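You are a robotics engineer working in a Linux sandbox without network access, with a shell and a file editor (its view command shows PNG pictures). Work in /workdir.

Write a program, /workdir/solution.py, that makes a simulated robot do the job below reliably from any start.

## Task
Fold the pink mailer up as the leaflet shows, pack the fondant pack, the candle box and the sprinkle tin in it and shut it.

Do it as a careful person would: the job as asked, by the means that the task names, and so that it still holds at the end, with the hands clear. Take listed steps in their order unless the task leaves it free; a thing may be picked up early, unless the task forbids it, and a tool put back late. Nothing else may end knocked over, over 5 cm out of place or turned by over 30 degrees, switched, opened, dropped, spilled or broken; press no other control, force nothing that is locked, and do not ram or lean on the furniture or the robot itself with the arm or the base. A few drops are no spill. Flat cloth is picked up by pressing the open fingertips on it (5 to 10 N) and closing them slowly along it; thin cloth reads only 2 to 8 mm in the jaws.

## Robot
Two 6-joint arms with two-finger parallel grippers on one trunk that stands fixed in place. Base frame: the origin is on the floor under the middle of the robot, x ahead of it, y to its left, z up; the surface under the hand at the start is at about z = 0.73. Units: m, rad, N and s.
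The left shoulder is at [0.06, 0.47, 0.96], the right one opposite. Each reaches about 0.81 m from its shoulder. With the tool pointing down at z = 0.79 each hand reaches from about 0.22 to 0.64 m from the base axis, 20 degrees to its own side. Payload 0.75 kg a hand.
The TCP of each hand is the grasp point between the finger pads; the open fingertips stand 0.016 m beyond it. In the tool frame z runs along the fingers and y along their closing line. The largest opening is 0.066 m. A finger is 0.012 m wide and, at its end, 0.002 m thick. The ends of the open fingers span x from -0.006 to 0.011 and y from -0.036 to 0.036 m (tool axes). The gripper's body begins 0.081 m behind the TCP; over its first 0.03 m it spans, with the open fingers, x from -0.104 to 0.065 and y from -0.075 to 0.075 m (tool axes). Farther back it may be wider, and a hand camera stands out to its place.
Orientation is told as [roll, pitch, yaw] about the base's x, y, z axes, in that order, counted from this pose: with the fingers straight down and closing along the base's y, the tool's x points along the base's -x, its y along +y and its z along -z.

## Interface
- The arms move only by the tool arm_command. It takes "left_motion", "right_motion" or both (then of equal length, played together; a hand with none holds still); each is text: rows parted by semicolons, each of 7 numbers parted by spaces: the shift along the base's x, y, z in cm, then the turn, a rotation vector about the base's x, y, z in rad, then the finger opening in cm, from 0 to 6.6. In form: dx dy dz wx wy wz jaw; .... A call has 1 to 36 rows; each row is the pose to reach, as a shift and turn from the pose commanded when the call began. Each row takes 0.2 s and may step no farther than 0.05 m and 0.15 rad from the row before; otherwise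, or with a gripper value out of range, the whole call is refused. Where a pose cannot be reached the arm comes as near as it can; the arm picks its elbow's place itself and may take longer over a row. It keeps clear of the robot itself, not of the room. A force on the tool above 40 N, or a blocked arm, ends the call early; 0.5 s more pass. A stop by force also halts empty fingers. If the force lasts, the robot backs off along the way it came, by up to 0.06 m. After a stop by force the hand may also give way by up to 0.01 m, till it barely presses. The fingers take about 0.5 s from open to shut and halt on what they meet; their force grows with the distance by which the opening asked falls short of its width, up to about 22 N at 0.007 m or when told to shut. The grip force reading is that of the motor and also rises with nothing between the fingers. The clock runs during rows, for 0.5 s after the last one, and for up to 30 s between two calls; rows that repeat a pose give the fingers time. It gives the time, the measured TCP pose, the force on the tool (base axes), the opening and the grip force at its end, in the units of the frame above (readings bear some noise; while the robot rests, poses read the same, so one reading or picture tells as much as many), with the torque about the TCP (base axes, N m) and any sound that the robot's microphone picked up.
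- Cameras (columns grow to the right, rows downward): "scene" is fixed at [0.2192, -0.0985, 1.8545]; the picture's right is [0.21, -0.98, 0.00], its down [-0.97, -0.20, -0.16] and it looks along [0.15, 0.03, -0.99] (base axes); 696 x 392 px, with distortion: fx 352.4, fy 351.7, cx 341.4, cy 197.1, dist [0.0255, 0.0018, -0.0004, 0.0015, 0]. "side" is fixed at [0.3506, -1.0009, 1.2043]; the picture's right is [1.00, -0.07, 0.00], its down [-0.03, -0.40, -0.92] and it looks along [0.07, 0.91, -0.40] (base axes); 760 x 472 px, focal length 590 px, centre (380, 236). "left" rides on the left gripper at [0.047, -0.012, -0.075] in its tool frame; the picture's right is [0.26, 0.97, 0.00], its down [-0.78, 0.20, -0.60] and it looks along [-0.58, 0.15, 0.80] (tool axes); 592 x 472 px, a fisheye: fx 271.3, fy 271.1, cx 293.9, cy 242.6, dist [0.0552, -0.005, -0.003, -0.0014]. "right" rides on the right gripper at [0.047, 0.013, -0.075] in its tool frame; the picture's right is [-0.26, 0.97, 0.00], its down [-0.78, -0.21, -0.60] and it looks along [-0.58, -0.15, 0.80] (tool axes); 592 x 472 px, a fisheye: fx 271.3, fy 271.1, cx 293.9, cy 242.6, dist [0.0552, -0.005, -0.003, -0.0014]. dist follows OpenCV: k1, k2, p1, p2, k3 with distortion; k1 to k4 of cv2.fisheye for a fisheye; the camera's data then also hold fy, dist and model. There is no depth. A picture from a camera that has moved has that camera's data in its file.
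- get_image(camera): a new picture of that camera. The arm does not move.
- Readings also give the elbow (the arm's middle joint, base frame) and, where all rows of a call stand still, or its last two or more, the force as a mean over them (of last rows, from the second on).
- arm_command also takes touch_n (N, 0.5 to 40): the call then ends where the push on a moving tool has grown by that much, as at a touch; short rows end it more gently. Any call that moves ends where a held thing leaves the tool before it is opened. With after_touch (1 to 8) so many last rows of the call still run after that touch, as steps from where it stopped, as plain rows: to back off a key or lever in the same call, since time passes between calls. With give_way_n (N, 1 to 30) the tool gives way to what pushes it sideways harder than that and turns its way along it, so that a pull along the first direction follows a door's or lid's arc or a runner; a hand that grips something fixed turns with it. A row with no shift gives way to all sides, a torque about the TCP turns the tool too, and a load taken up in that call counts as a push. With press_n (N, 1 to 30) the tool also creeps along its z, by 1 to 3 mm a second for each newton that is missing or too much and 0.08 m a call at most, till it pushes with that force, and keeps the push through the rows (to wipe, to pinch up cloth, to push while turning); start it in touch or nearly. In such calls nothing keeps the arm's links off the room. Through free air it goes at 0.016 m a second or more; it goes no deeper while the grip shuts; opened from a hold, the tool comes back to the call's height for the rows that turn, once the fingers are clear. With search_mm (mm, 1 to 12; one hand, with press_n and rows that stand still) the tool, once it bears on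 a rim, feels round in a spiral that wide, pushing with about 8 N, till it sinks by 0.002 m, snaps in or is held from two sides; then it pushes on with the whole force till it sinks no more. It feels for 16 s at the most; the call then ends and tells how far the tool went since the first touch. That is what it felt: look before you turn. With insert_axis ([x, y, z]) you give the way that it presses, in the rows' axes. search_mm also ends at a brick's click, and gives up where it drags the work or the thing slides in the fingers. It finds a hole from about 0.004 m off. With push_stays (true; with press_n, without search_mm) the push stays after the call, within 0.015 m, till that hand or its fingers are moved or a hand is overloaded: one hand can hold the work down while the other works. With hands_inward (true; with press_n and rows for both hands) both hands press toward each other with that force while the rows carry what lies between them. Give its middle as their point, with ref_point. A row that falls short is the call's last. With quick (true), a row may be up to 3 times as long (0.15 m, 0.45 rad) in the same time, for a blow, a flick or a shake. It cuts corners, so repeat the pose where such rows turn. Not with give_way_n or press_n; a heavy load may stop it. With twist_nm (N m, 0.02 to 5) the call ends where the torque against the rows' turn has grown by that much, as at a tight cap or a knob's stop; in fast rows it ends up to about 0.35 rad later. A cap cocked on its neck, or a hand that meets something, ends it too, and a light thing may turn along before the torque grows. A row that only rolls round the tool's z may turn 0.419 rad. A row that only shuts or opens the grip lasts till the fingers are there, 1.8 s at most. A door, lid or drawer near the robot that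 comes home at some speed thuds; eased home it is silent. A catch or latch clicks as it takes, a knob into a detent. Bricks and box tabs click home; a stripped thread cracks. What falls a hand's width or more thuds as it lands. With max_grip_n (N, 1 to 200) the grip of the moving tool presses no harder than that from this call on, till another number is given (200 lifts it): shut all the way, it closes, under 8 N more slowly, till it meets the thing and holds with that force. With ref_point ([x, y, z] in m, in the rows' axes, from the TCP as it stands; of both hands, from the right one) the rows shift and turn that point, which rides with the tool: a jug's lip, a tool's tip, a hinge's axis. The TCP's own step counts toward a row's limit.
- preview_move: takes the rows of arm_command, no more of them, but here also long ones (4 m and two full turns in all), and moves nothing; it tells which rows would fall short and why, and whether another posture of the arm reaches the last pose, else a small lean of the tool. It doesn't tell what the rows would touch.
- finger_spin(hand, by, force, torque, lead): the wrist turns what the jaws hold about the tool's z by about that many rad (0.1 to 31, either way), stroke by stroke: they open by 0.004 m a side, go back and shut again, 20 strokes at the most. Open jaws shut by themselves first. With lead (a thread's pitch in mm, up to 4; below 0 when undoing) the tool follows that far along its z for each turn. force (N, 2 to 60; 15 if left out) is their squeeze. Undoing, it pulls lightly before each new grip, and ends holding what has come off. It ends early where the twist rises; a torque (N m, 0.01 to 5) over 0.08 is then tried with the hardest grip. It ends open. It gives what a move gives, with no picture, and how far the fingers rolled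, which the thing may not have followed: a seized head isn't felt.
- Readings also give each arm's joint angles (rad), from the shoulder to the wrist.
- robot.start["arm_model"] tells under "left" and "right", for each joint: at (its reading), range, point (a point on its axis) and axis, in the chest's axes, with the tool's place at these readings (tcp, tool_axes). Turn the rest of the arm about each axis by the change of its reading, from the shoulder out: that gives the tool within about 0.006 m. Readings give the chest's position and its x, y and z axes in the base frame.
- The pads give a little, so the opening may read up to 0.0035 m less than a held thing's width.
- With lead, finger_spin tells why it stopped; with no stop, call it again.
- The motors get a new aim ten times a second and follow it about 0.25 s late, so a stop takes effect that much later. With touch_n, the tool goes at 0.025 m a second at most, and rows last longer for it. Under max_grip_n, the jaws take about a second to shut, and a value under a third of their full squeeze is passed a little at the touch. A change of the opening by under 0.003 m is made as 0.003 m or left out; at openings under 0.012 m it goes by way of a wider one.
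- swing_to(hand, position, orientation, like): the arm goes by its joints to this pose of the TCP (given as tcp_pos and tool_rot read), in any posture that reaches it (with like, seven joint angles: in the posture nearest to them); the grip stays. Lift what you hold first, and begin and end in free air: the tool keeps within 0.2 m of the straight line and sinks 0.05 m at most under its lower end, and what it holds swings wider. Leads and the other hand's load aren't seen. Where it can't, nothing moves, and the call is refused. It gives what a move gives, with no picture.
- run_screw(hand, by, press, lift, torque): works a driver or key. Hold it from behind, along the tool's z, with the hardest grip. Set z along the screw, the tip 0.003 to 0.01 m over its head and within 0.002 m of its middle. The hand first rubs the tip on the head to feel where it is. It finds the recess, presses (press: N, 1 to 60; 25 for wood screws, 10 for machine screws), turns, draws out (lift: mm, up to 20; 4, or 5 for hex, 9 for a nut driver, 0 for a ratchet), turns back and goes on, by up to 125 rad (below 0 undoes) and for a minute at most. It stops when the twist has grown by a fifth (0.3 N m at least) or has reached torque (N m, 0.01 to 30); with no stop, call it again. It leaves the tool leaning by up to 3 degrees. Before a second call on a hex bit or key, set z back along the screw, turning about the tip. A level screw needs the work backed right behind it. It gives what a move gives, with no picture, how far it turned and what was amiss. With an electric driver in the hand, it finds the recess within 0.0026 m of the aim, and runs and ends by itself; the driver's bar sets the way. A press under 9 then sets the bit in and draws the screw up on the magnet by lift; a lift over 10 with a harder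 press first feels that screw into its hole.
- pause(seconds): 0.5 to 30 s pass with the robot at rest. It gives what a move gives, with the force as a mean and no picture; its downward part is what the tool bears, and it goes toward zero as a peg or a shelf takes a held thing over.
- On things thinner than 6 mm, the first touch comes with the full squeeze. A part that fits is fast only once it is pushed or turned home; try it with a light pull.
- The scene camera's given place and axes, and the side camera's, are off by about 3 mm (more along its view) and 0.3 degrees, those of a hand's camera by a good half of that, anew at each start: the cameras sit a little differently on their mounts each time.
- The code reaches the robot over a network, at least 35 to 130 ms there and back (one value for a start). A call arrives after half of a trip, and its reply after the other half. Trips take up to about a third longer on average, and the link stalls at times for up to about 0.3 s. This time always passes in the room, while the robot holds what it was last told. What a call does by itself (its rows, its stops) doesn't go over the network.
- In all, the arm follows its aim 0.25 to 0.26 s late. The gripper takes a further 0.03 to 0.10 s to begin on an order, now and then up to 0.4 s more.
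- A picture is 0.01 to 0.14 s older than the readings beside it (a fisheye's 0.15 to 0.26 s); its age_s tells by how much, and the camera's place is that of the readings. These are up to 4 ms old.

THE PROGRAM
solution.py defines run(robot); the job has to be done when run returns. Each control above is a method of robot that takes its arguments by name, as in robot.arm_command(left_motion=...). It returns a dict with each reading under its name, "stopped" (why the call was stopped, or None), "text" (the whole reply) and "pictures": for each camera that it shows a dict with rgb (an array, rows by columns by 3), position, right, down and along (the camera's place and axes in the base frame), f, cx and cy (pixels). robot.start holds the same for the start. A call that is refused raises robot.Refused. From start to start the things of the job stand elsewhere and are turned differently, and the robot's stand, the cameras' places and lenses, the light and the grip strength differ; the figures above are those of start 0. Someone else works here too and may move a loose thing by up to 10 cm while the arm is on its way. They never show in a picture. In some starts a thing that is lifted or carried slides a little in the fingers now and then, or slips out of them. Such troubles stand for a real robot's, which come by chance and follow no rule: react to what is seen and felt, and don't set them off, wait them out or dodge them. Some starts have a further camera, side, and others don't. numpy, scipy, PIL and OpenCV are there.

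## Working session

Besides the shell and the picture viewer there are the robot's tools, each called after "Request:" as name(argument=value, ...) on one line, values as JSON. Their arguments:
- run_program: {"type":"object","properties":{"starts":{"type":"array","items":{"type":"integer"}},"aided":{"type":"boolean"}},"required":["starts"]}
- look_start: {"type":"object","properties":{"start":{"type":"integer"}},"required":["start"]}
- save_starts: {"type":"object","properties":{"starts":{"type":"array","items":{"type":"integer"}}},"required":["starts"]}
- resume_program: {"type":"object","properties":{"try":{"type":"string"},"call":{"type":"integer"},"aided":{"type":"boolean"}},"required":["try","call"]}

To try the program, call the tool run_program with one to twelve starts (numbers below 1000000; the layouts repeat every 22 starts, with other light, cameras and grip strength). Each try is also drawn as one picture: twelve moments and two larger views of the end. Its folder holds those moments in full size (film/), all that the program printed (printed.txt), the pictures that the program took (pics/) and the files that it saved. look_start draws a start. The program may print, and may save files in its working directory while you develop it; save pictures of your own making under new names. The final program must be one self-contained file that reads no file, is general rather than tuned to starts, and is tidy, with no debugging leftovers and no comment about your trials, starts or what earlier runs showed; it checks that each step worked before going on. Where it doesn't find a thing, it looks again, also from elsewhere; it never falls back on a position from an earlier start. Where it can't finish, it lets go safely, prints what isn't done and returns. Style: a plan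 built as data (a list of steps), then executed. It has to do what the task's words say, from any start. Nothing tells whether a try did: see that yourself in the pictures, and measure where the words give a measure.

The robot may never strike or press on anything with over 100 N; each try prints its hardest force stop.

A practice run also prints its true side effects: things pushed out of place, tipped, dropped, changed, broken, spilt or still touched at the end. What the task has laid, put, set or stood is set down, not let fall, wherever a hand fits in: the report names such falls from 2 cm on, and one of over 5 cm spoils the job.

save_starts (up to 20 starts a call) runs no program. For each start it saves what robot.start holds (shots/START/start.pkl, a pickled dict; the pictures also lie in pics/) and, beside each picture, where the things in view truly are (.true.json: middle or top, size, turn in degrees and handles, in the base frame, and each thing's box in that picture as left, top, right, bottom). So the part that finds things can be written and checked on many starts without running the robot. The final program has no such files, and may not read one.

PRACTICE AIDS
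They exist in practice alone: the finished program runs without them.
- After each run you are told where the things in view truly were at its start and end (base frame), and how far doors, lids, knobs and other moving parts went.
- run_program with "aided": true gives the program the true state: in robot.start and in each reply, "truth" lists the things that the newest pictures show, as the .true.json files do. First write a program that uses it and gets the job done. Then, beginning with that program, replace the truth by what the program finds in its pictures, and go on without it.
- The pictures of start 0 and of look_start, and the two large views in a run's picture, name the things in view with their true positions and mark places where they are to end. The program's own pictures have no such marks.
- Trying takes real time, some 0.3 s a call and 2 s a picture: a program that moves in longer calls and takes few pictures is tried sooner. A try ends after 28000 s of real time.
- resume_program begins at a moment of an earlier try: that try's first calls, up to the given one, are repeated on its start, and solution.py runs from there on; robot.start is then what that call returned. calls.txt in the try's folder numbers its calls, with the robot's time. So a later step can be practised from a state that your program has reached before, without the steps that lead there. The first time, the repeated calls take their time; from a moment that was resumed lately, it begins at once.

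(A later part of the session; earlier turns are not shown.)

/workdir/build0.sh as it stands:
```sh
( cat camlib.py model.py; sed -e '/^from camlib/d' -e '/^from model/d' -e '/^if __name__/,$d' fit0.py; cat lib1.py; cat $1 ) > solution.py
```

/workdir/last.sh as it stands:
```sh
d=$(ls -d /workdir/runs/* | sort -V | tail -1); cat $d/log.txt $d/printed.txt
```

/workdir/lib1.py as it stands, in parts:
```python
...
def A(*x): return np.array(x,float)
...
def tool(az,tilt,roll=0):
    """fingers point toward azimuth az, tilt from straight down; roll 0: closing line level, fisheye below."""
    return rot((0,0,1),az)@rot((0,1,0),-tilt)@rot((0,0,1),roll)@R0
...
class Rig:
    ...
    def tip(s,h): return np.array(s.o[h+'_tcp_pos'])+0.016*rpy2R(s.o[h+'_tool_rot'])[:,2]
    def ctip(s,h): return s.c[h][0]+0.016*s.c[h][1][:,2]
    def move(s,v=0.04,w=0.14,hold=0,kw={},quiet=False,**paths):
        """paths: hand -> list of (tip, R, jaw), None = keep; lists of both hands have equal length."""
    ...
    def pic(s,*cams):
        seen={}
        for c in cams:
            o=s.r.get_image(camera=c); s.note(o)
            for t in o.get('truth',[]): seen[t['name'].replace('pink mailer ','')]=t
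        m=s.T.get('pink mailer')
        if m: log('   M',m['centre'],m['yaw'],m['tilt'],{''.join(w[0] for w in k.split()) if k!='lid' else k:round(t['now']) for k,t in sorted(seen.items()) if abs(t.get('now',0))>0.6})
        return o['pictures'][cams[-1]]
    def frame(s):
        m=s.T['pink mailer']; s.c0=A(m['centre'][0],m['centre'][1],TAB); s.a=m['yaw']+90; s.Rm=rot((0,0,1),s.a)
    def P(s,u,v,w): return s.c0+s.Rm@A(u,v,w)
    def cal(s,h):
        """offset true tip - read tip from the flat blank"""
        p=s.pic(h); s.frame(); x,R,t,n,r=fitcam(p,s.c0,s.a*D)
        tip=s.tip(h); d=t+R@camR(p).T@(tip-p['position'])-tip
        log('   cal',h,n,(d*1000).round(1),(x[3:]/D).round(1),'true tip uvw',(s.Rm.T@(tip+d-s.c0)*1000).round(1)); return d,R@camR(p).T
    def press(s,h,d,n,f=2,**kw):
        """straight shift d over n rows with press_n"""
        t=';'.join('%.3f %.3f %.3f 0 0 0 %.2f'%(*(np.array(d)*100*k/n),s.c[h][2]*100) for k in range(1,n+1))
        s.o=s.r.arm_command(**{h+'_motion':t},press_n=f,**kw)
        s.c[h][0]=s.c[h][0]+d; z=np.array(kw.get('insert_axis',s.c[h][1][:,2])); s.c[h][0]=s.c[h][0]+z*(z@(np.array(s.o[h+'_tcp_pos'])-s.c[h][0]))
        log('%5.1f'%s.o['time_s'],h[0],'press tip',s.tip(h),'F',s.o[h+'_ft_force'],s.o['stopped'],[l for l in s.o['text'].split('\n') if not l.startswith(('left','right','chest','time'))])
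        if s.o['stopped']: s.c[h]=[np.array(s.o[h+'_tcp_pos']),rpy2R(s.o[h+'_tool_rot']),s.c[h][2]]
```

View /workdir/v/a.png

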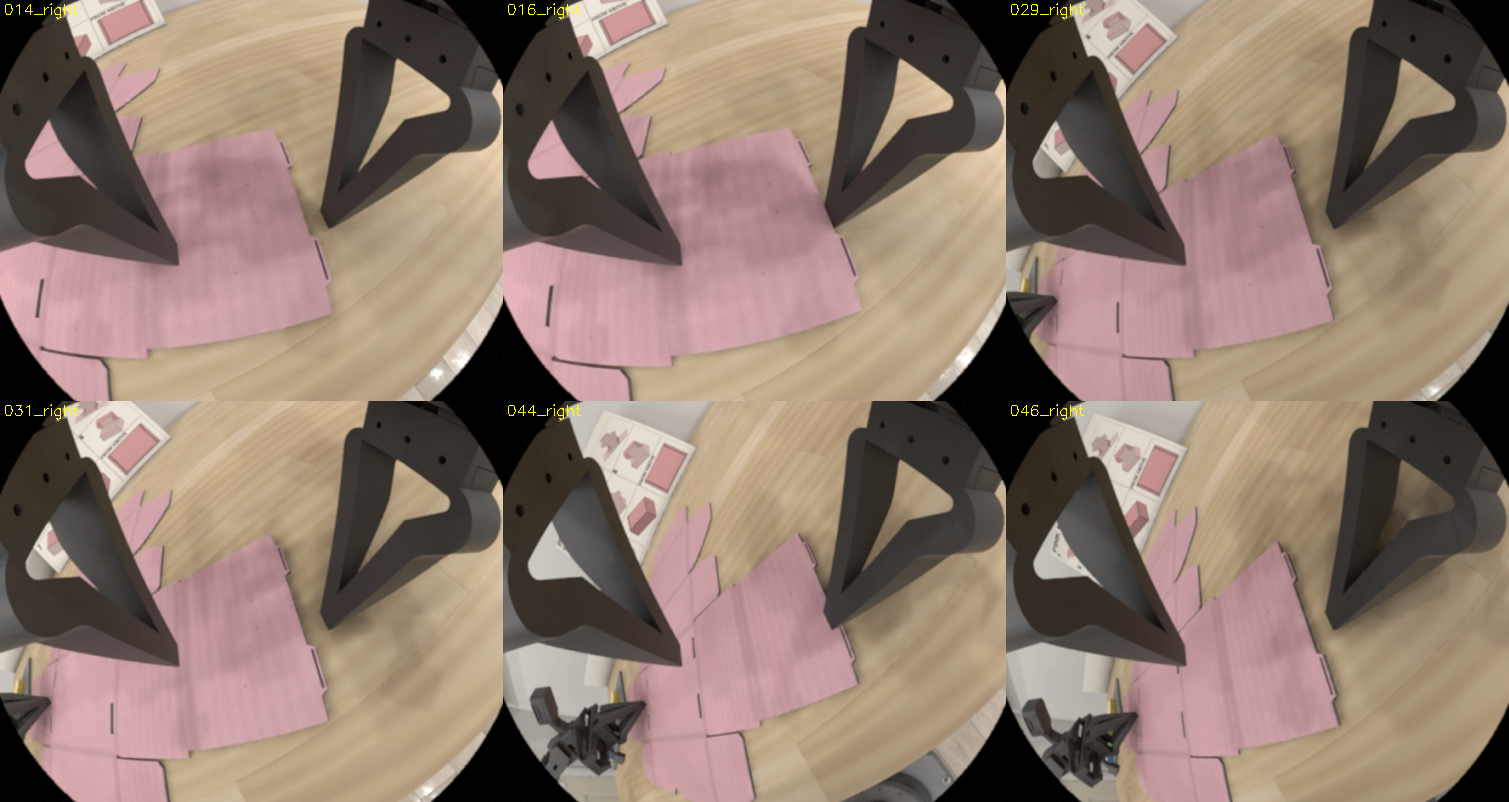

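```bash
cd /workdir
cat > e.py <<'E'
def run(robot):
    g=Rig(robot); g.pic('side'); g.frame()
    g.move(right=[(g.P(0,-0.27,0.1),tool(g.a+90,0,-90),0.066)])
    g.move(left=[(g.P(0,0.08,0.1),tool(-59,50),0)]); g.move(left=[(g.P(0,0.08,0.015),)]); g.move(left=[(g.P(0,0.08,-0.005),)],v=0.008)
    R=tool(g.a+90,50,-90); y=R[:,1]*np.sign(R[2,1])*0.034
    g.move(right=[(g.P(0,-0.27,0.05)+y,R,0.066)],quiet=True); g.move(right=[(g.P(0,-0.27,0.015)+y,)],hold=2)
    d,dR=g.cal('right'); y=dR@y
    g.move(right=[(g.ctip('right')+g.P(0,-0.252,0.006)+y-g.tip('right')-d,)],v=0.005,hold=2); g.cal('right')
    g.press('right',A(0,0,0),6,2,insert_axis=[0,0,-1]); g.cal('right')
    g.press('right',g.Rm@A(0,0.025,0),12,2,insert_axis=[0,0,-1]); g.cal('right'); g.pic('side')
    g.move(right=[(g.ctip('right')+g.Rm@A(0,0.004,0.02),)],v=0.004,hold=2); g.pic('side','right')
    F=lambda *q:g.P(*q)+y-d
    g.move(right=[(F(0,-0.205,0.012),)],v=0.004,hold=2); g.pic('side','right')
    g.move(right=[(g.P(0,-0.205,0.012)-d,None,0)],v=0.004,hold=2); g.pic('side','right')
    g.move(right=[(g.P(0,-0.205,0.012)-d,None,0.066)],v=0.004,hold=2); g.pic('side','right')
    g.move(right=[(F(0,-0.27,0.012),)],v=0.01,hold=2); g.pic('side','right')
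E
sh build0.sh e.py
```

```text
(no output)
```

Request:
run_program(starts=[15], aided=true)

```text
start 15: the program ran to its end; ended at 34 s after 30 calls; force stops 0; side effects: kit box right inner is still touched; kit box left side is still touched; picture: runs/008_start15/film.png
truly, at the start (base frame, m): pink mailer middle [0.419, -0.211, 0.731], turned -110.0 degrees; fondant pack middle [0.554, 0.167, 0.746], turned 11.0 degrees; pink mailer inside top [0.423, -0.212, 0.733], turned -110.0 degrees; candle box middle [0.53, 0.253, 0.746], turned 20.0 degrees; sprinkle tin middle [0.579, 0.08, 0.746], turned 16.0 degrees; goods board middle [0.554, 0.167, 0.734], turned 16.0 degrees; pink mailer left inner wall middle [0.489, -0.014, 0.731], turned to 0.0 degrees (shut 90.0, open 0.0); pink mailer front wall middle [0.329, -0.179, 0.731], turned to 0.0 degrees (shut 90.0, open 0.0); pink mailer left wall top middle [0.476, -0.051, 0.731], turned to 0.0 degrees (shut 90.0, open 0.0); pink mailer left front ear middle [0.369, -0.07, 0.731], turned to -0.0 degrees (shut 90.0, open 0.0); pink mailer right front ear middle [0.291, -0.289, 0.731], turned to -0.0 degrees (shut 90.0, open 0.0); pink mailer left outer wall middle [0.462, -0.089, 0.731], turned to -0.0 degrees (shut 90.0, open 0.0); pink mailer right outer wall middle [0.375, -0.334, 0.731], turned to -0.0 degrees (shut 90.0, open 0.0); pink mailer back wall middle [0.509, -0.243, 0.731], turned to -0.0 degrees (shut 90.0, open 0.0); pink mailer right wall top middle [0.362, -0.371, 0.731], turned to 0.0 degrees (shut 90.0, open 0.0); pink mailer left back ear middle [0.547, -0.133, 0.731], turned to 0.0 degrees (shut 90.0, open 0.0)
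truly, at the end (base frame, m): pink mailer middle [0.401, -0.253, 0.732], turned -109.0 degrees; fondant pack middle [0.555, 0.17, 0.746], turned 11.0 degrees; pink mailer inside top [0.405, -0.254, 0.733], turned -109.0 degrees; candle box middle [0.53, 0.257, 0.746], turned 20.0 degrees; sprinkle tin middle [0.58, 0.084, 0.746], turned 16.0 degrees; pink mailer left outer wall middle [0.443, -0.13, 0.731], turned to -0.0 degrees (shut 90.0, open 0.0); pink mailer left wall top middle [0.456, -0.092, 0.731], turned to 0.1 degrees (shut 90.0, open 0.0); pink mailer right inner wall middle [0.333, -0.45, 0.737], turned to 2.2 degrees (shut 90.0, open 0.0); pink mailer right wall top middle [0.346, -0.413, 0.733], turned to 1.9 degrees (shut 90.0, open 0.0); pink mailer left inner wall middle [0.469, -0.055, 0.732], turned to 0.0 degrees (shut 90.0, open 0.0); pink mailer right outer wall middle [0.359, -0.376, 0.732], turned to 1.3 degrees (shut 90.0, open 0.0); pink mailer left back ear middle [0.528, -0.173, 0.732], turned to 0.0 degrees (shut 90.0, open 0.0); pink mailer left front ear middle [0.35, -0.112, 0.732], turned to 0.1 degrees (shut 90.0, open 0.0); pink mailer right front ear middle [0.274, -0.332, 0.732], turned to 0.0 degrees (shut 90.0, open 0.0); pink mailer right back ear middle [0.453, -0.393, 0.732], turned to 0.0 degrees (shut 90.0, open 0.0); pink mailer back wall middle [0.492, -0.284, 0.732], turned to 0.0 degrees (shut 90.0, open 0.0)
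truly, parts that move: pink mailer left inner wall turns from 90 (shut) to 0 (open) degrees: 0 at the start, 0 to 0 on the way, 0 at the end; pink mailer front wall turns from 90 (shut) to 0 (open) degrees: 0 at the start, 0 to 0 on the way, 0 at the end; pink mailer left wall top turns from 90 (shut) to 0 (open) degrees: 0 at the start, 0 to 0.1 on the way, 0.1 at the end; pink mailer left front ear turns from 90 (shut) to 0 (open) degrees: -0 at the start, -0 to 0.1 on the way, 0.1 at the end; pink mailer right front ear turns from 90 (shut) to 0 (open) degrees: -0 at the start, -0 to -0 on the way, 0 at the end; pink mailer left outer wall turns from 90 (shut) to 0 (open) degrees: -0 at the start, -0 to -0 on the way, -0 at the end; pink mailer right outer wall turns from 90 (shut) to 0 (open) degrees: -0 at the start, -0 to 1.3 on the way, 1.3 at the end; pink mailer back wall turns from 90 (shut) to 0 (open) degrees: -0 at the start, -0 to -0 on the way, 0 at the end
```

```bash
cd /workdir; sh last.sh; I=3: python3 mont.py right 3 0.85
```

```text
   M [0.419, -0.211, 0.731] -110.0 0 {}
  2.6 r tip [ 0.3282 -0.4645  0.8361] err [2. 0. 6.] F [0.4, 1.1, 3.5] gap 0.066 
  5.2 l tip [ 0.4461 -0.129   0.8212] err [-0.  7. -9.] F [-9.1, 12.4, 3.7] gap 0.0 
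  6.4 l tip [ 0.4468 -0.1298  0.7414] err [ 0.  6. -4.] F [-8.4, 9.1, 7.9] gap 0.0 
  7.5 l tip [ 0.453  -0.1362  0.7413] err [ 7. -0. 16.] F [-6.2, 6.9, 12.8] gap 0.0 
 10.6 r tip [ 0.3311 -0.4406  0.7776] err [-3.  4.  7.] F [-3.1, 1.5, 4.9] gap 0.066 
   M [0.419, -0.211, 0.731] -110.0 0 {}
   cal right 335 [-10.1  15.6  -2. ] [-0.5 -0.   5. ] true tip uvw [ -18.9 -234.7   45.7]
 12.8 r tip [ 0.3481 -0.4448  0.7635] err [-3.  1.  6.] F [-4.2, 1.1, 6.0] gap 0.066 
   M [0.419, -0.211, 0.731] -110.0 0 {}
   cal right 299 [-9.7 16.  -2. ] [-0.5 -0.   5. ] true tip uvw [  -1.2 -232.2   31.6]
 14.7 r press tip [ 0.3483 -0.4448  0.7581] F [-3.2, 0.1, 5.7] None []
   M [0.419, -0.211, 0.731] -110.0 0 {}
   cal right 295 [-9.8 15.8 -1.4] [-0.5 -0.1  5.1] true tip uvw [  -1.1 -232.3   26.7]
 17.8 r press tip [ 0.3619 -0.4308  0.7578] F [-3.0, -8.9, 7.7] None []
   M [0.422, -0.207, 0.731] -109.0 0 {}
   cal right 278 [-7.7 14.5 -1.9] [-0.5 -0.2  5.4] true tip uvw [   4.1 -220.    25.9]
   M [0.422, -0.207, 0.731] -109.0 0 {}
 20.2 r tip [ 0.3596 -0.4186  0.7715] err [-2. -0. -6.] F [3.6, -2.3, -8.0] gap 0.066 
   M [0.422, -0.205, 0.732] -109.0 0 {'riw': 1}
 22.7 r tip [ 0.3686 -0.3952  0.7683] err [-2. -0. -2.] F [-4.5, 0.3, 4.1] gap 0.066 
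   M [0.422, -0.205, 0.731] -109.0 0 {'riw': 1}
 25.6 r tip [ 0.3627 -0.4142  0.7428] err [-3.  2. -1.] F [-3.7, 1.7, 4.5] gap 0.0 
   M [0.422, -0.205, 0.731] -109.0 0 {'riw': 1}
 31.7 r tip [ 0.3666 -0.4038  0.7583] err [ 1. 13. 14.] F [-3.8, 3.1, 32.6] gap 0.0616 
   M [0.422, -0.205, 0.732] -109.0 0 {}
 34.0 r tip [ 0.3474 -0.4479  0.766 ] err [-2.  9. -4.] F [4.0, 4.4, -7.4] gap 0.0656 
   M [0.401, -0.253, 0.732] -109.0 0 {'riw': 2, 'row': 1, 'rwt': 2}
/workdir/runs/008_start15 (802, 1509, 3)
```

View /workdir/v/a.png

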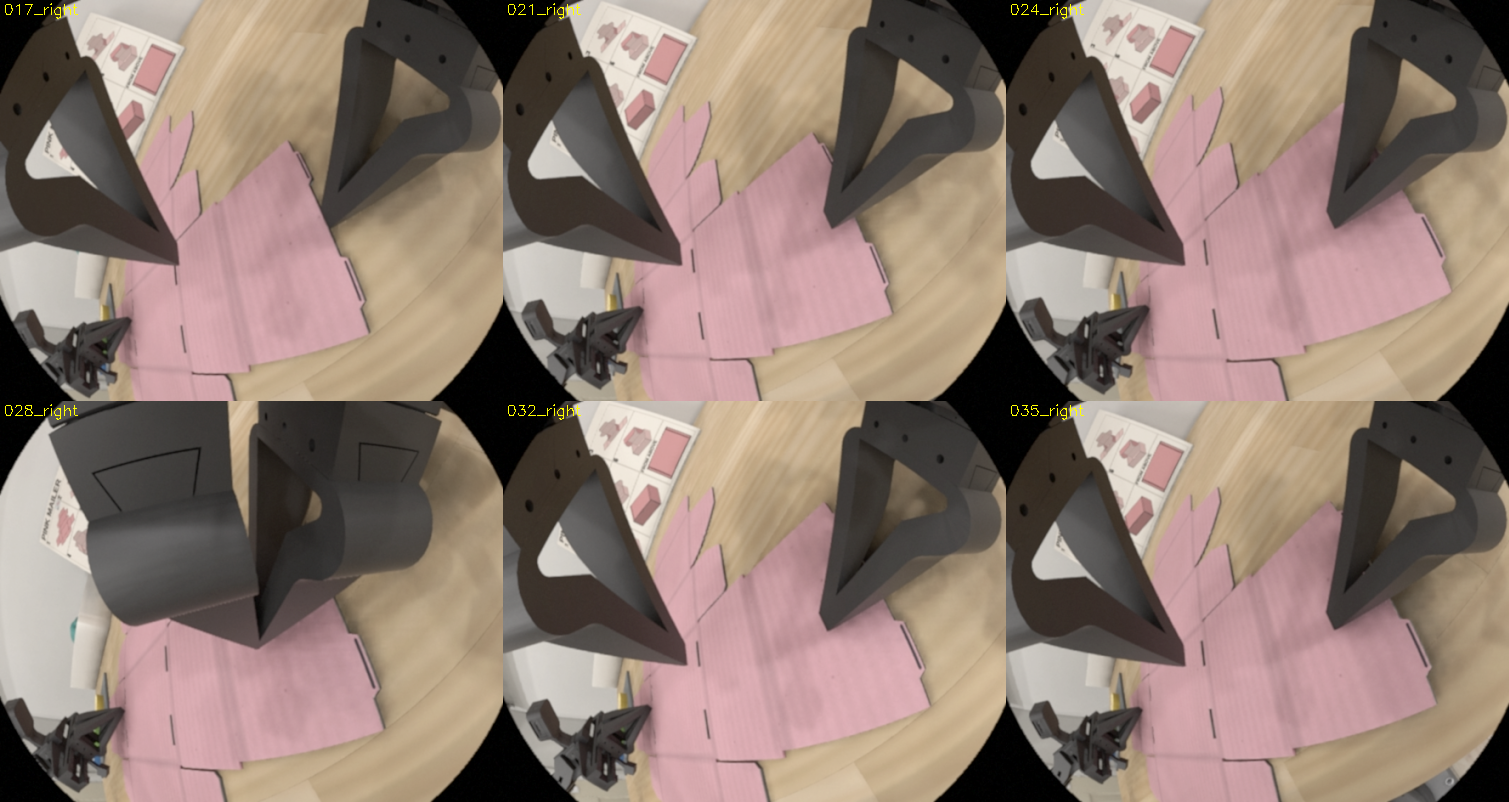

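```bash
cd /workdir
cat > e.py <<'E'
def run(robot):
    g=Rig(robot); g.pic('side'); g.frame()
    g.move(left=[(g.P(0,0.27,0.12),tool(g.a-90,30,90),0.066)])
    g.move(right=[(g.P(0.02,-0.07,0.1),tool(55,30),0)],quiet=True); g.move(right=[(g.P(0.02,-0.07,0.015),)],quiet=True); g.press('right',A(0,0,0),10,8,insert_axis=[0,0,-1],push_stays=True)
    R=tool(g.a-90,30,90); y=R[:,1]*np.sign(R[2,1])*0.034
    g.move(left=[(g.P(0,0.27,0.02)+y,)],hold=2)
    d,dR=g.cal('left'); y=dR@y
    g.move(left=[(g.ctip('left')+g.P(0,0.252,0.006)+y-g.tip('left')-d,)],v=0.005,hold=2); g.cal('left')
    g.press('left',A(0,0,0),6,2,insert_axis=[0,0,-1]); g.cal('left')
    g.press('left',g.Rm@A(0,-0.025,0),12,2,insert_axis=[0,0,-1]); g.cal('left'); g.pic('side')
    g.move(left=[(g.ctip('left')+g.Rm@A(0,-0.004,0.02),)],v=0.004,hold=2); g.pic('side','left')
    R2=tool(g.a-90,55,90); y=dR@R2[:,1]*np.sign(R2[2,1])*0.034
    F=lambda *q:g.P(*q)+y-d
    g.move(left=[(F(0,0.225,0.02),R2)],v=0.004,w=0.07,hold=2); g.pic('side','left')
    g.move(left=[(F(0,0.195,0.012),)],v=0.004,hold=2); g.pic('side','left')
    g.move(left=[(F(0,0.16,0.012),)],v=0.008,hold=2); g.pic('side','left')
    g.move(left=[(F(0,0.13,0.025),)],v=0.008,hold=2); g.pic('side','left')
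    g.move(left=[(F(0,0.27,0.025),)],v=0.02,hold=2); g.pic('side','left')
    robot.pause(seconds=10); g.pic('side')
E
sh build0.sh e.py
```

```text
(no output)
```

Request:
run_program(starts=[2], aided=true)

```text
start 2: the program ran to its end; ended at 41 s after 34 calls; force stops 0; side effects: none; picture: runs/009_start2/film.png
truly, at the start (base frame, m): pink mailer middle [0.278, -0.087, 0.731], turned -104.0 degrees; fondant pack middle [0.436, 0.239, 0.746], turned -142.0 degrees; pink mailer inside top [0.282, -0.088, 0.733], turned -104.0 degrees; candle box middle [0.498, 0.173, 0.746], turned -133.0 degrees; sprinkle tin middle [0.375, 0.305, 0.746], turned -137.0 degrees; goods board middle [0.436, 0.239, 0.734], turned -137.0 degrees; pink mailer left back ear middle [0.399, 0.003, 0.731], turned to 0.0 degrees (shut 90.0, open 0.0); pink mailer back wall middle [0.371, -0.111, 0.731], turned to -0.0 degrees (shut 90.0, open 0.0); pink mailer left outer wall middle [0.311, 0.039, 0.731], turned to -0.0 degrees (shut 90.0, open 0.0); pink mailer left wall top middle [0.321, 0.078, 0.731], turned to 0.0 degrees (shut 90.0, open 0.0); pink mailer left lid wing middle [0.489, -0.028, 0.731], turned to 0.0 degrees (shut 90.0, open 0.0); pink mailer lid middle [0.462, -0.134, 0.731], turned to -0.0 degrees (shut 90.0, open 0.0); pink mailer left inner wall middle [0.33, 0.116, 0.731], turned to 0.0 degrees (shut 90.0, open 0.0); pink mailer left front ear middle [0.216, 0.049, 0.731], turned to -0.0 degrees (shut 90.0, open 0.0); pink mailer front wall middle [0.186, -0.063, 0.731], turned to 0.0 degrees (shut 90.0, open 0.0); pink mailer right back ear middle [0.341, -0.223, 0.731], turned to 0.0 degrees (shut 90.0, open 0.0)
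truly, at the end (base frame, m): pink mailer middle [0.275, -0.103, 0.732], turned -102.0 degrees; fondant pack middle [0.436, 0.239, 0.746], turned -142.0 degrees; pink mailer inside top [0.279, -0.103, 0.733], turned -102.0 degrees; candle box middle [0.498, 0.173, 0.746], turned -133.0 degrees; sprinkle tin middle [0.375, 0.305, 0.746], turned -137.0 degrees; pink mailer right outer wall middle [0.248, -0.23, 0.732], turned to 0.0 degrees (shut 90.0, open 0.0); pink mailer left inner wall middle [0.32, 0.102, 0.732], turned to -0.0 degrees (shut 90.0, open 0.0); pink mailer right back ear middle [0.343, -0.236, 0.732], turned to 0.0 degrees (shut 90.0, open 0.0); pink mailer back wall middle [0.369, -0.123, 0.732], turned to -0.0 degrees (shut 90.0, open 0.0); pink mailer left wall top middle [0.311, 0.063, 0.732], turned to -0.0 degrees (shut 90.0, open 0.0); pink mailer right wall top middle [0.239, -0.269, 0.732], turned to 0.0 degrees (shut 90.0, open 0.0); pink mailer right front ear middle [0.159, -0.196, 0.732], turned to 0.0 degrees (shut 90.0, open 0.0); pink mailer front wall middle [0.182, -0.082, 0.732], turned to -0.0 degrees (shut 90.0, open 0.0); goods board middle [0.436, 0.239, 0.734], turned -137.0 degrees; pink mailer left outer wall middle [0.303, 0.024, 0.732], turned to 0.0 degrees (shut 90.0, open 0.0); pink mailer right inner wall middle [0.231, -0.307, 0.732], turned to 0.0 degrees (shut 90.0, open 0.0)
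truly, parts that move: pink mailer left back ear turns from 90 (shut) to 0 (open) degrees: 0 at the start, 0 to 0 on the way, 0 at the end; pink mailer back wall turns from 90 (shut) to 0 (open) degrees: -0 at the start, -0 to -0 on the way, -0 at the end; pink mailer left outer wall turns from 90 (shut) to 0 (open) degrees: -0 at the start, -0 to -0 on the way, 0 at the end; pink mailer left wall top turns from 90 (shut) to 0 (open) degrees: 0 at the start, 0 to 0 on the way, -0 at the end; pink mailer left lid wing turns from 90 (shut) to 0 (open) degrees: 0 at the start, 0 to 0 on the way, 0 at the end; pink mailer lid turns from 90 (shut) to 0 (open) degrees: -0 at the start, -0 to -0 on the way, -0 at the end; pink mailer left inner wall turns from 90 (shut) to 0 (open) degrees: 0 at the start, 0 to 0 on the way, -0 at the end; pink mailer left front ear turns from 90 (shut) to 0 (open) degrees: -0 at the start, -0 to -0 on the way, 0 at the end
```

```bash
cd /workdir; sh last.sh; I=4: python3 mont.py left 3 0.85
```

```text
   M [0.278, -0.087, 0.731] -104.0 0 {}
  1.6 l tip [0.3456 0.1779 0.8539] err [2. 3. 4.] F [1.9, -0.5, 3.5] gap 0.0659 
STOP None
  7.8 r press tip [ 0.2806 -0.1609  0.768 ] F [1.1, 0.9, 4.0] None []
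  9.6 l tip [0.3346 0.1503 0.7674] err [-2.  4.  0.] F [-3.8, 3.4, 3.8] gap 0.0659 
   M [0.278, -0.087, 0.731] -104.0 0 {}
   cal left 220 [-4.  -0.4  1.5] [-0.   0.7 -0.2] true tip uvw [ -6.3 242.6  39. ]
 11.9 l tip [0.3345 0.1308 0.7524] err [-3.  5.  1.] F [-5.3, 6.2, 4.7] gap 0.0659 
   M [0.278, -0.087, 0.731] -104.0 0 {}
   cal left 206 [-3.8 -0.3  1.7] [-0.1  0.7 -0.3] true tip uvw [ -1.4 223.7  24.1]
 13.8 l press tip [0.335  0.1302 0.7466] F [-6.0, 6.7, 9.2] None []
   M [0.278, -0.087, 0.731] -104.0 0 {}
   cal left 198 [-3.8 -0.4  1.4] [-0.1  0.7 -0.3] true tip uvw [ -0.9 223.2  18.1]
 16.8 l press tip [0.33   0.1074 0.7466] F [-5.9, 6.6, 4.3] None []
   M [0.275, -0.102, 0.732] -102.0 0 {}
   cal left 200 [-3.7 -0.1  1.5] [-0.   0.7 -0.3] true tip uvw [  6.7 215.3  18.1]
   M [0.275, -0.102, 0.732] -102.0 0 {}
 19.1 l tip [0.3264 0.105  0.7556] err [ -4.   8. -11.] F [1.6, 0.3, -6.3] gap 0.0659 
   M [0.275, -0.103, 0.732] -102.0 0 {}
 21.6 l tip [0.3214 0.0981 0.7781] err [-1. -1.  2.] F [1.8, -2.5, 4.4] gap 0.0659 
   M [0.275, -0.103, 0.732] -102.0 0 {}
 24.2 l tip [0.314  0.0743 0.7683] err [-2.  4. -0.] F [-5.3, 4.6, 4.9] gap 0.0659 
   M [0.275, -0.103, 0.732] -102.0 0 {}
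 26.3 l tip [0.3063 0.0406 0.7676] err [-2.  5. -1.] F [-4.7, 5.7, 4.5] gap 0.0659 
   M [0.275, -0.103, 0.732] -102.0 0 {}
 28.3 l tip [0.3001 0.013  0.7756] err [-2.  6. -6.] F [-4.3, 4.4, 0.2] gap 0.0659 
   M [0.275, -0.103, 0.732] -102.0 0 {}
 30.7 l tip [0.3282 0.1435 0.7772] err [-3.  0. -4.] F [5.3, -3.7, -8.8] gap 0.0659 
   M [0.275, -0.103, 0.732] -102.0 0 {}
   M [0.275, -0.103, 0.732] -102.0 0 {}
/workdir/runs/009_start2 (802, 1509, 3)
```

View /workdir/v/a.png

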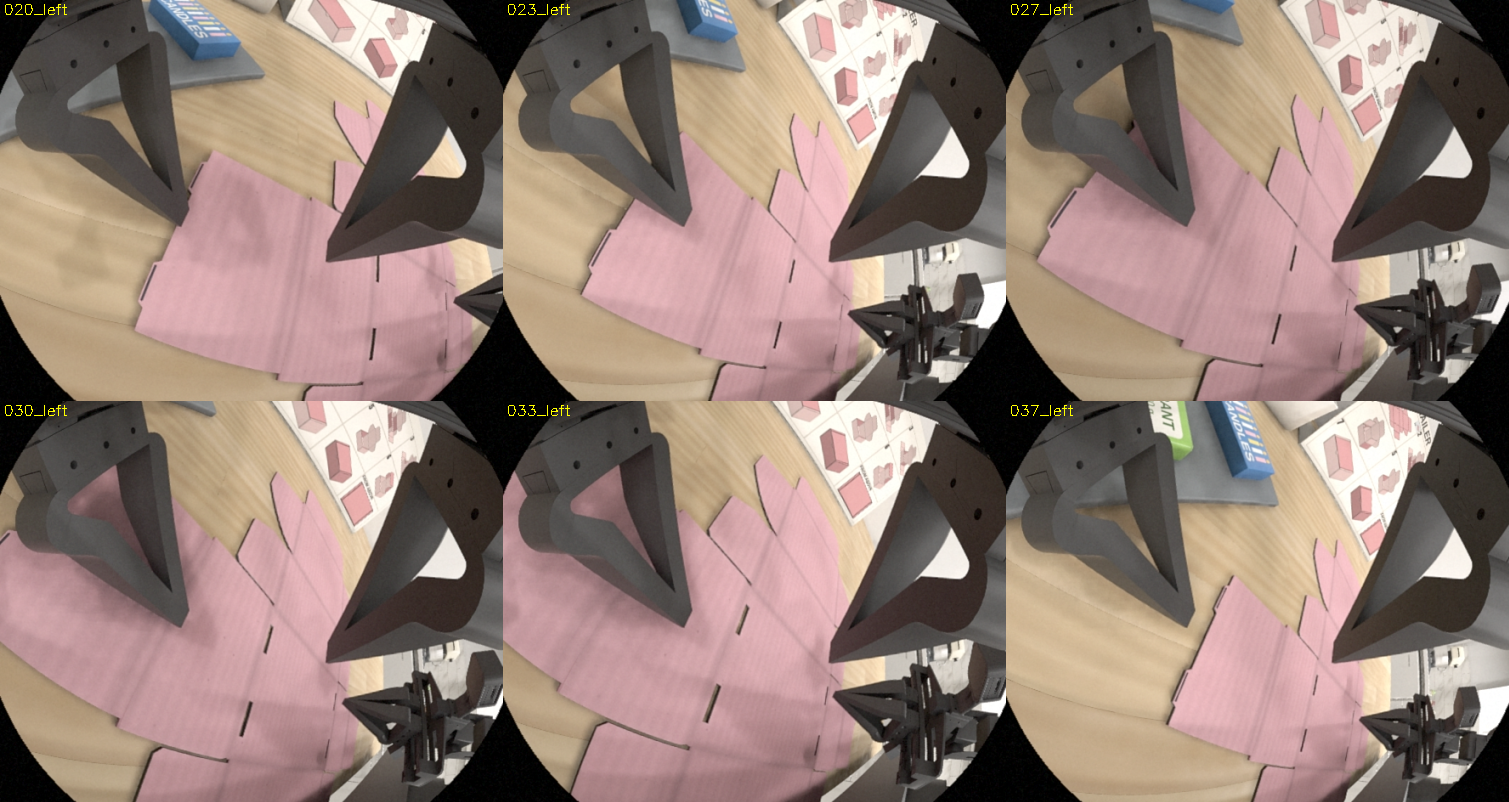

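```bash
cd /workdir; sed -i 's/g.P(0.02,-0.07,0.1),tool(55,30),0/g.P(0.02,-0.06,0.1),tool(0,0),0/; s/g.P(0.02,-0.07,0.015)/g.P(0.02,-0.06,0.012)/; s/g.P(0,0.27,0.02)+y/g.P(0,0.26,0.02)+y/' e.py; cat >> e.py <<'E'
    g.move(left=[(F(0,0.27,0.10),R2)],v=0.02,hold=2); g.pic('side','left')
E
sh build0.sh e.py
```

```text
(no output)
```

Request:
run_program(starts=[2], aided=true)

```text
start 2: the program ran to its end; ended at 42 s after 37 calls; force stops 0; side effects: kit box is still touched; picture: runs/010_start2/film.png
truly, at the start (base frame, m): pink mailer middle [0.278, -0.087, 0.731], turned -104.0 degrees; fondant pack middle [0.436, 0.239, 0.746], turned -142.0 degrees; pink mailer inside top [0.282, -0.088, 0.733], turned -104.0 degrees; candle box middle [0.498, 0.173, 0.746], turned -133.0 degrees; sprinkle tin middle [0.375, 0.305, 0.746], turned -137.0 degrees; goods board middle [0.436, 0.239, 0.734], turned -137.0 degrees; pink mailer left back ear middle [0.399, 0.003, 0.731], turned to 0.0 degrees (shut 90.0, open 0.0); pink mailer back wall middle [0.371, -0.111, 0.731], turned to -0.0 degrees (shut 90.0, open 0.0); pink mailer left outer wall middle [0.311, 0.039, 0.731], turned to -0.0 degrees (shut 90.0, open 0.0); pink mailer left wall top middle [0.321, 0.078, 0.731], turned to 0.0 degrees (shut 90.0, open 0.0); pink mailer left lid wing middle [0.489, -0.028, 0.731], turned to 0.0 degrees (shut 90.0, open 0.0); pink mailer lid middle [0.462, -0.134, 0.731], turned to -0.0 degrees (shut 90.0, open 0.0); pink mailer left inner wall middle [0.33, 0.116, 0.731], turned to 0.0 degrees (shut 90.0, open 0.0); pink mailer left front ear middle [0.216, 0.049, 0.731], turned to -0.0 degrees (shut 90.0, open 0.0); pink mailer front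 wall middle [0.186, -0.063, 0.731], turned to 0.0 degrees (shut 90.0, open 0.0); pink mailer right back ear middle [0.341, -0.223, 0.731], turned to 0.0 degrees (shut 90.0, open 0.0)
truly, at the end (base frame, m): pink mailer middle [0.279, -0.093, 0.731], turned -105.0 degrees; fondant pack middle [0.436, 0.239, 0.746], turned -142.0 degrees; pink mailer inside top [0.283, -0.094, 0.733], turned -105.0 degrees; candle box middle [0.498, 0.173, 0.746], turned -133.0 degrees; sprinkle tin middle [0.375, 0.305, 0.746], turned -137.0 degrees; pink mailer right outer wall middle [0.246, -0.219, 0.731], turned to 0.0 degrees (shut 90.0, open 0.0); pink mailer right back ear middle [0.341, -0.229, 0.732], turned to 0.0 degrees (shut 90.0, open 0.0); pink mailer back wall middle [0.372, -0.117, 0.731], turned to 0.0 degrees (shut 90.0, open 0.0); pink mailer right wall top middle [0.236, -0.257, 0.731], turned to -0.0 degrees (shut 90.0, open 0.0); pink mailer right front ear middle [0.159, -0.182, 0.732], turned to 0.0 degrees (shut 90.0, open 0.0); pink mailer front wall middle [0.187, -0.069, 0.732], turned to 0.0 degrees (shut 90.0, open 0.0); pink mailer left inner wall middle [0.332, 0.11, 0.732], turned to 0.6 degrees (shut 90.0, open 0.0); pink mailer right inner wall middle [0.226, -0.295, 0.732], turned to 0.0 degrees (shut 90.0, open 0.0); pink mailer left wall top middle [0.322, 0.072, 0.732], turned to 0.5 degrees (shut 90.0, open 0.0); goods board middle [0.436, 0.239, 0.734], turned -137.0 degrees; pink mailer right lid wing middle [0.434, -0.246, 0.732], turned to 0.0 degrees (shut 90.0, open 0.0)
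truly, parts that move: pink mailer left back ear turns from 90 (shut) to 0 (open) degrees: 0 at the start, 0 to 0 on the way, 0 at the end; pink mailer back wall turns from 90 (shut) to 0 (open) degrees: -0 at the start, -0 to -0 on the way, 0 at the end; pink mailer left outer wall turns from 90 (shut) to 0 (open) degrees: -0 at the start, -0 to 1.2 on the way, -0 at the end; pink mailer left wall top turns from 90 (shut) to 0 (open) degrees: 0 at the start, 0 to 2 on the way, 0.5 at the end; pink mailer left lid wing turns from 90 (shut) to 0 (open) degrees: 0 at the start, 0 to 0 on the way, 0 at the end; pink mailer lid turns from 90 (shut) to 0 (open) degrees: -0 at the start, -0 to -0 on the way, -0 at the end; pink mailer left inner wall turns from 90 (shut) to 0 (open) degrees: 0 at the start, 0 to 1.9 on the way, 0.6 at the end; pink mailer left front ear turns from 90 (shut) to 0 (open) degrees: -0 at the start, -0 to -0 on the way, 0 at the end
```

```bash
cd /workdir; sh last.sh | cut -c1-150; I=4:10 python3 mont.py left 3 0.7
```

```text
   M [0.278, -0.087, 0.731] -104.0 0 {}
  1.6 l tip [0.3454 0.1782 0.8538] err [2. 3. 4.] F [1.9, -0.5, 3.6] gap 0.0659 
  6.9 r press tip [ 0.2791 -0.1499  0.7329] F [-1.8, -0.5, 13.1] None []
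  8.4 l tip [0.3311 0.1403 0.7676] err [-3.  4.  1.] F [-6.3, 4.6, 4.7] gap 0.0659 
   M [0.278, -0.087, 0.731] -104.0 0 {}
   cal left 238 [-4.6  0.   1.9] [-0.   0.7 -0.2] true tip uvw [ -7.9 232.3  39.5]
 10.5 l tip [0.3378 0.1303 0.7523] err [-1.  5.  2.] F [-5.5, 5.1, 4.3] gap 0.0659 
   M [0.278, -0.087, 0.731] -104.0 0 {}
   cal left 207 [-4.2 -0.2  1.4] [-0.1  0.7 -0.3] true tip uvw [  1.4 224.1  23.7]
 12.3 l press tip [0.3371 0.13   0.7467] F [-4.4, 6.1, 8.7] None []
   M [0.278, -0.087, 0.731] -104.0 0 {}
   cal left 199 [-3.9 -0.4  1.6] [-0.1  0.7 -0.2] true tip uvw [  1.2 223.6  18.3]
 15.4 l press tip [0.3406 0.1188 0.7464] F [-7.1, 16.0, 8.0] None []
   M [0.279, -0.088, 0.731] -105.0 0 {}
   cal left 205 [-1.5 -0.4  1.4] [-0.1  0.7 -0.9] true tip uvw [  4.6 214.9  17.8]
   M [0.279, -0.088, 0.731] -105.0 0 {}
 17.7 l tip [0.3386 0.1183 0.7542] err [  6.  21. -12.] F [0.3, 8.8, -7.6] gap 0.0659 
   M [0.279, -0.088, 0.731] -104.0 0 {'liw': 2, 'low': 1, 'lwt': 2}
 20.1 l tip [0.3367 0.1094 0.7809] err [-0. -1.  5.] F [1.7, -1.6, 3.5] gap 0.0659 
   M [0.279, -0.093, 0.731] -105.0 0 {}
 22.8 l tip [0.328  0.0854 0.7708] err [-1.  4.  3.] F [-4.2, 5.1, 4.3] gap 0.0659 
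   M [0.279, -0.093, 0.731] -105.0 0 {}
 24.8 l tip [0.3186 0.0522 0.7691] err [-2.  4.  1.] F [-5.5, 6.5, 4.5] gap 0.0659 
   M [0.279, -0.093, 0.731] -105.0 0 {}
 26.9 l tip [0.311  0.0249 0.7764] err [-1.  6. -5.] F [-2.9, 4.0, -1.0] gap 0.0659 
   M [0.279, -0.093, 0.731] -105.0 0 {}
 29.3 l tip [0.345 0.153 0.778] err [-4. -1. -3.] F [5.7, -4.1, -8.3] gap 0.0659 
   M [0.279, -0.093, 0.731] -105.0 0 {}
   M [0.279, -0.093, 0.731] -105.0 0 {}
 41.7 l tip [0.3461 0.1531 0.8524] err [-3. -1. -4.] F [5.2, -4.4, -6.6] gap 0.0659 
   M [0.279, -0.093, 0.731] -105.0 0 {}
/workdir/runs/010_start2 (660, 1242, 3)
```

View /workdir/v/a.png

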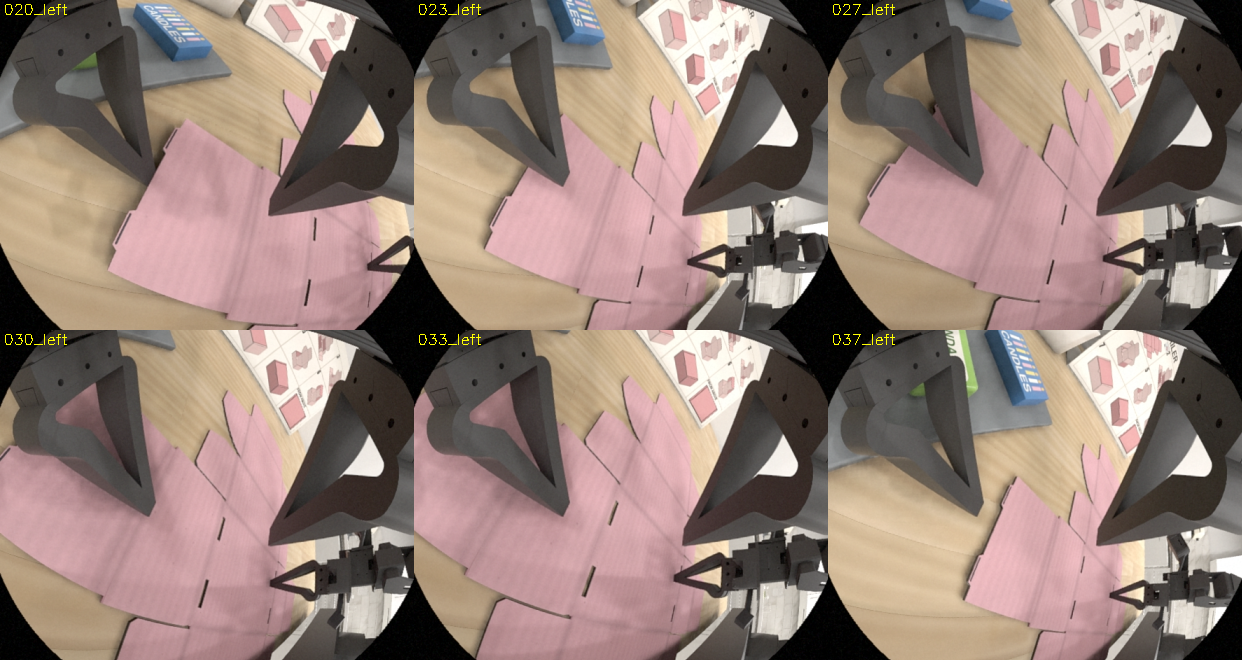

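```bash
cd /workdir
cat > kin.py <<'E'
import numpy as np, math
from scipy.spatial.transform import Rotation as Rot
JI=[0,1,3,4,5,6]
def rod(a,t):
    K=np.array([[0,-a[2],a[1]],[a[2],0,-a[0]],[-a[1],a[0],0]]); return np.eye(3)+math.sin(t)*K+(1-math.cos(t))*K@K
class Kin:
    def __init__(s,m,chest=(0,0,0.96)):
        s.q0=np.array(m['at'])[JI]; s.pt=np.array(m['point'])[JI]+chest; s.ax=np.array(m['axis'])[JI]; s.ax/=np.linalg.norm(s.ax,axis=1)[:,None]
        s.tcp=np.array(m['tcp'])+chest; u,_,v=np.linalg.svd(np.array(m['tool_axes']).T); s.R=u@v; s.rng=np.array(m['range'])[JI]
    def fk(s,q,jac=False):
        R=np.eye(3); t=np.zeros(3); P=[];A=[]
        for i in range(6):
            P.append(R@s.pt[i]+t); A.append(R@s.ax[i]); Ri=rod(s.ax[i],q[i]-s.q0[i]); t=t+R@(s.pt[i]-Ri@s.pt[i]); R=R@Ri
        p=R@s.tcp+t
        if jac: P=np.array(P);A=np.array(A); return p,R@s.R,np.vstack([np.cross(A,p-P).T,A.T]),P
        return p,R@s.R
    def ik(s,p,R,q):
        q=np.array(q,float)
        for i in range(40):
            p1,R1,J,_=s.fk(q,True); e=np.r_[p-p1,Rot.from_matrix(R@R1.T).as_rotvec()]
            if np.abs(e).max()<1e-5: break
            d=J.T@np.linalg.solve(J@J.T+1e-5*np.eye(6),e); q+=d*min(1,0.4/np.abs(d).max())
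        return q
E
sed -i 's/cat camlib.py model.py;/cat camlib.py model.py kin.py;/' build0.sh
cat > e.py <<'E'
def run(robot):
    g=Rig(robot); g.pic('side'); g.frame(); rs=np.random.RandomState(0); data=[]
    g.move(left=[(A(0.33,0.3,0.95),tool(-20,0),0.066)],right=[(A(0.33,-0.35,0.95),tool(20,0),0.066)])
    for h in ('right','left'):
        for k in range(36):
            if k%6==0:
                p=g.P(rs.uniform(0.04,0.1),rs.uniform(-.1,.1)+(0.06 if h=='left' else -0.04),0.13); R=tool(-60+rs.uniform(-30,30) if h=='left' else rs.uniform(0,120),rs.uniform(20,40),rs.uniform(-90,90))
                g.move(**{h:[(g.ctip(h)+A(0,0,0.03),),(p,R)]},hold=2,quiet=True)
            else:
                sc=[0,0.03,0.02,0.01,0.005,0.003][k%6]
                g.move(**{h:[(g.ctip(h)+rs.normal(size=3)*sc*A(1,1,0.5),Rot.from_rotvec(rs.normal(size=3)*sc*4).as_matrix()@g.c[h][1])]},hold=2,quiet=True)
            o=g.o; pic=robot.get_image(camera=h)['pictures'][h] if k%2 else None
            data.append((h,g.c[h][0],g.c[h][1],np.array(o[h+'_joint angles']),np.array(o[h+'_tcp_pos']),np.array(o[h+'_tool_rot']),np.array(o[h+'_ft_force']),pic))
        g.move(**{h:[(A(0.33,0.35 if h=='left' else -0.4,0.95),tool(0,0))]})
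    pickle.dump((robot.start['arm_model'],g.c0,g.a,data),open('data.pkl','wb'))
E
sh build0.sh e.py
```

```text
(no output)
```

Request:
run_program(starts=[2], aided=true)

```text
start 2: the program ran to its end; ended at 111 s after 112 calls; force stops 0; side effects: none; picture: runs/011_start2/film.png
truly, at the start (base frame, m): pink mailer middle [0.278, -0.087, 0.731], turned -104.0 degrees; fondant pack middle [0.436, 0.239, 0.746], turned -142.0 degrees; pink mailer inside top [0.282, -0.088, 0.733], turned -104.0 degrees; candle box middle [0.498, 0.173, 0.746], turned -133.0 degrees; sprinkle tin middle [0.375, 0.305, 0.746], turned -137.0 degrees; goods board middle [0.436, 0.239, 0.734], turned -137.0 degrees; pink mailer left back ear middle [0.399, 0.003, 0.731], turned to 0.0 degrees (shut 90.0, open 0.0); pink mailer back wall middle [0.371, -0.111, 0.731], turned to -0.0 degrees (shut 90.0, open 0.0); pink mailer left outer wall middle [0.311, 0.039, 0.731], turned to -0.0 degrees (shut 90.0, open 0.0); pink mailer left wall top middle [0.321, 0.078, 0.731], turned to 0.0 degrees (shut 90.0, open 0.0); pink mailer left lid wing middle [0.489, -0.028, 0.731], turned to 0.0 degrees (shut 90.0, open 0.0); pink mailer lid middle [0.462, -0.134, 0.731], turned to -0.0 degrees (shut 90.0, open 0.0); pink mailer left inner wall middle [0.33, 0.116, 0.731], turned to 0.0 degrees (shut 90.0, open 0.0); pink mailer left front ear middle [0.216, 0.049, 0.731], turned to -0.0 degrees (shut 90.0, open 0.0); pink mailer front wall middle [0.186, -0.063, 0.731], turned to 0.0 degrees (shut 90.0, open 0.0); pink mailer right back ear middle [0.341, -0.223, 0.731], turned to 0.0 degrees (shut 90.0, open 0.0)
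truly, at the end (base frame, m): pink mailer middle [0.278, -0.087, 0.731], turned -104.0 degrees; fondant pack middle [0.436, 0.239, 0.746], turned -142.0 degrees; pink mailer inside top [0.282, -0.088, 0.733], turned -104.0 degrees; candle box middle [0.498, 0.173, 0.746], turned -133.0 degrees; sprinkle tin middle [0.375, 0.305, 0.746], turned -137.0 degrees; goods board middle [0.436, 0.239, 0.734], turned -137.0 degrees; pink mailer right inner wall middle [0.226, -0.289, 0.731], turned to 0.0 degrees (shut 90.0, open 0.0); pink mailer right wall top middle [0.236, -0.251, 0.731], turned to 0.0 degrees (shut 90.0, open 0.0); pink mailer right back ear middle [0.341, -0.223, 0.731], turned to 0.0 degrees (shut 90.0, open 0.0); pink mailer right lid wing middle [0.435, -0.24, 0.731], turned to 0.0 degrees (shut 90.0, open 0.0); pink mailer right outer wall middle [0.246, -0.213, 0.731], turned to -0.0 degrees (shut 90.0, open 0.0); pink mailer left inner wall middle [0.33, 0.116, 0.731], turned to 0.0 degrees (shut 90.0, open 0.0); pink mailer left wall top middle [0.321, 0.078, 0.731], turned to 0.0 degrees (shut 90.0, open 0.0); pink mailer right front ear middle [0.158, -0.176, 0.731], turned to -0.0 degrees (shut 90.0, open 0.0); pink mailer back wall middle [0.371, -0.111, 0.731], turned to -0.0 degrees (shut 90.0, open 0.0); pink mailer lid middle [0.462, -0.134, 0.731], turned to -0.0 degrees (shut 90.0, open 0.0)
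truly, parts that move: pink mailer left back ear turns from 90 (shut) to 0 (open) degrees: 0 at the start, 0 to 0 on the way, 0 at the end; pink mailer back wall turns from 90 (shut) to 0 (open) degrees: -0 at the start, -0 to -0 on the way, -0 at the end; pink mailer left outer wall turns from 90 (shut) to 0 (open) degrees: -0 at the start, -0 to -0 on the way, -0 at the end; pink mailer left wall top turns from 90 (shut) to 0 (open) degrees: 0 at the start, 0 to 0 on the way, 0 at the end; pink mailer left lid wing turns from 90 (shut) to 0 (open) degrees: 0 at the start, 0 to 0 on the way, 0 at the end; pink mailer lid turns from 90 (shut) to 0 (open) degrees: -0 at the start, -0 to -0 on the way, -0 at the end; pink mailer left inner wall turns from 90 (shut) to 0 (open) degrees: 0 at the start, 0 to 0 on the way, 0 at the end; pink mailer left front ear turns from 90 (shut) to 0 (open) degrees: -0 at the start, -0 to -0 on the way, -0 at the end
```

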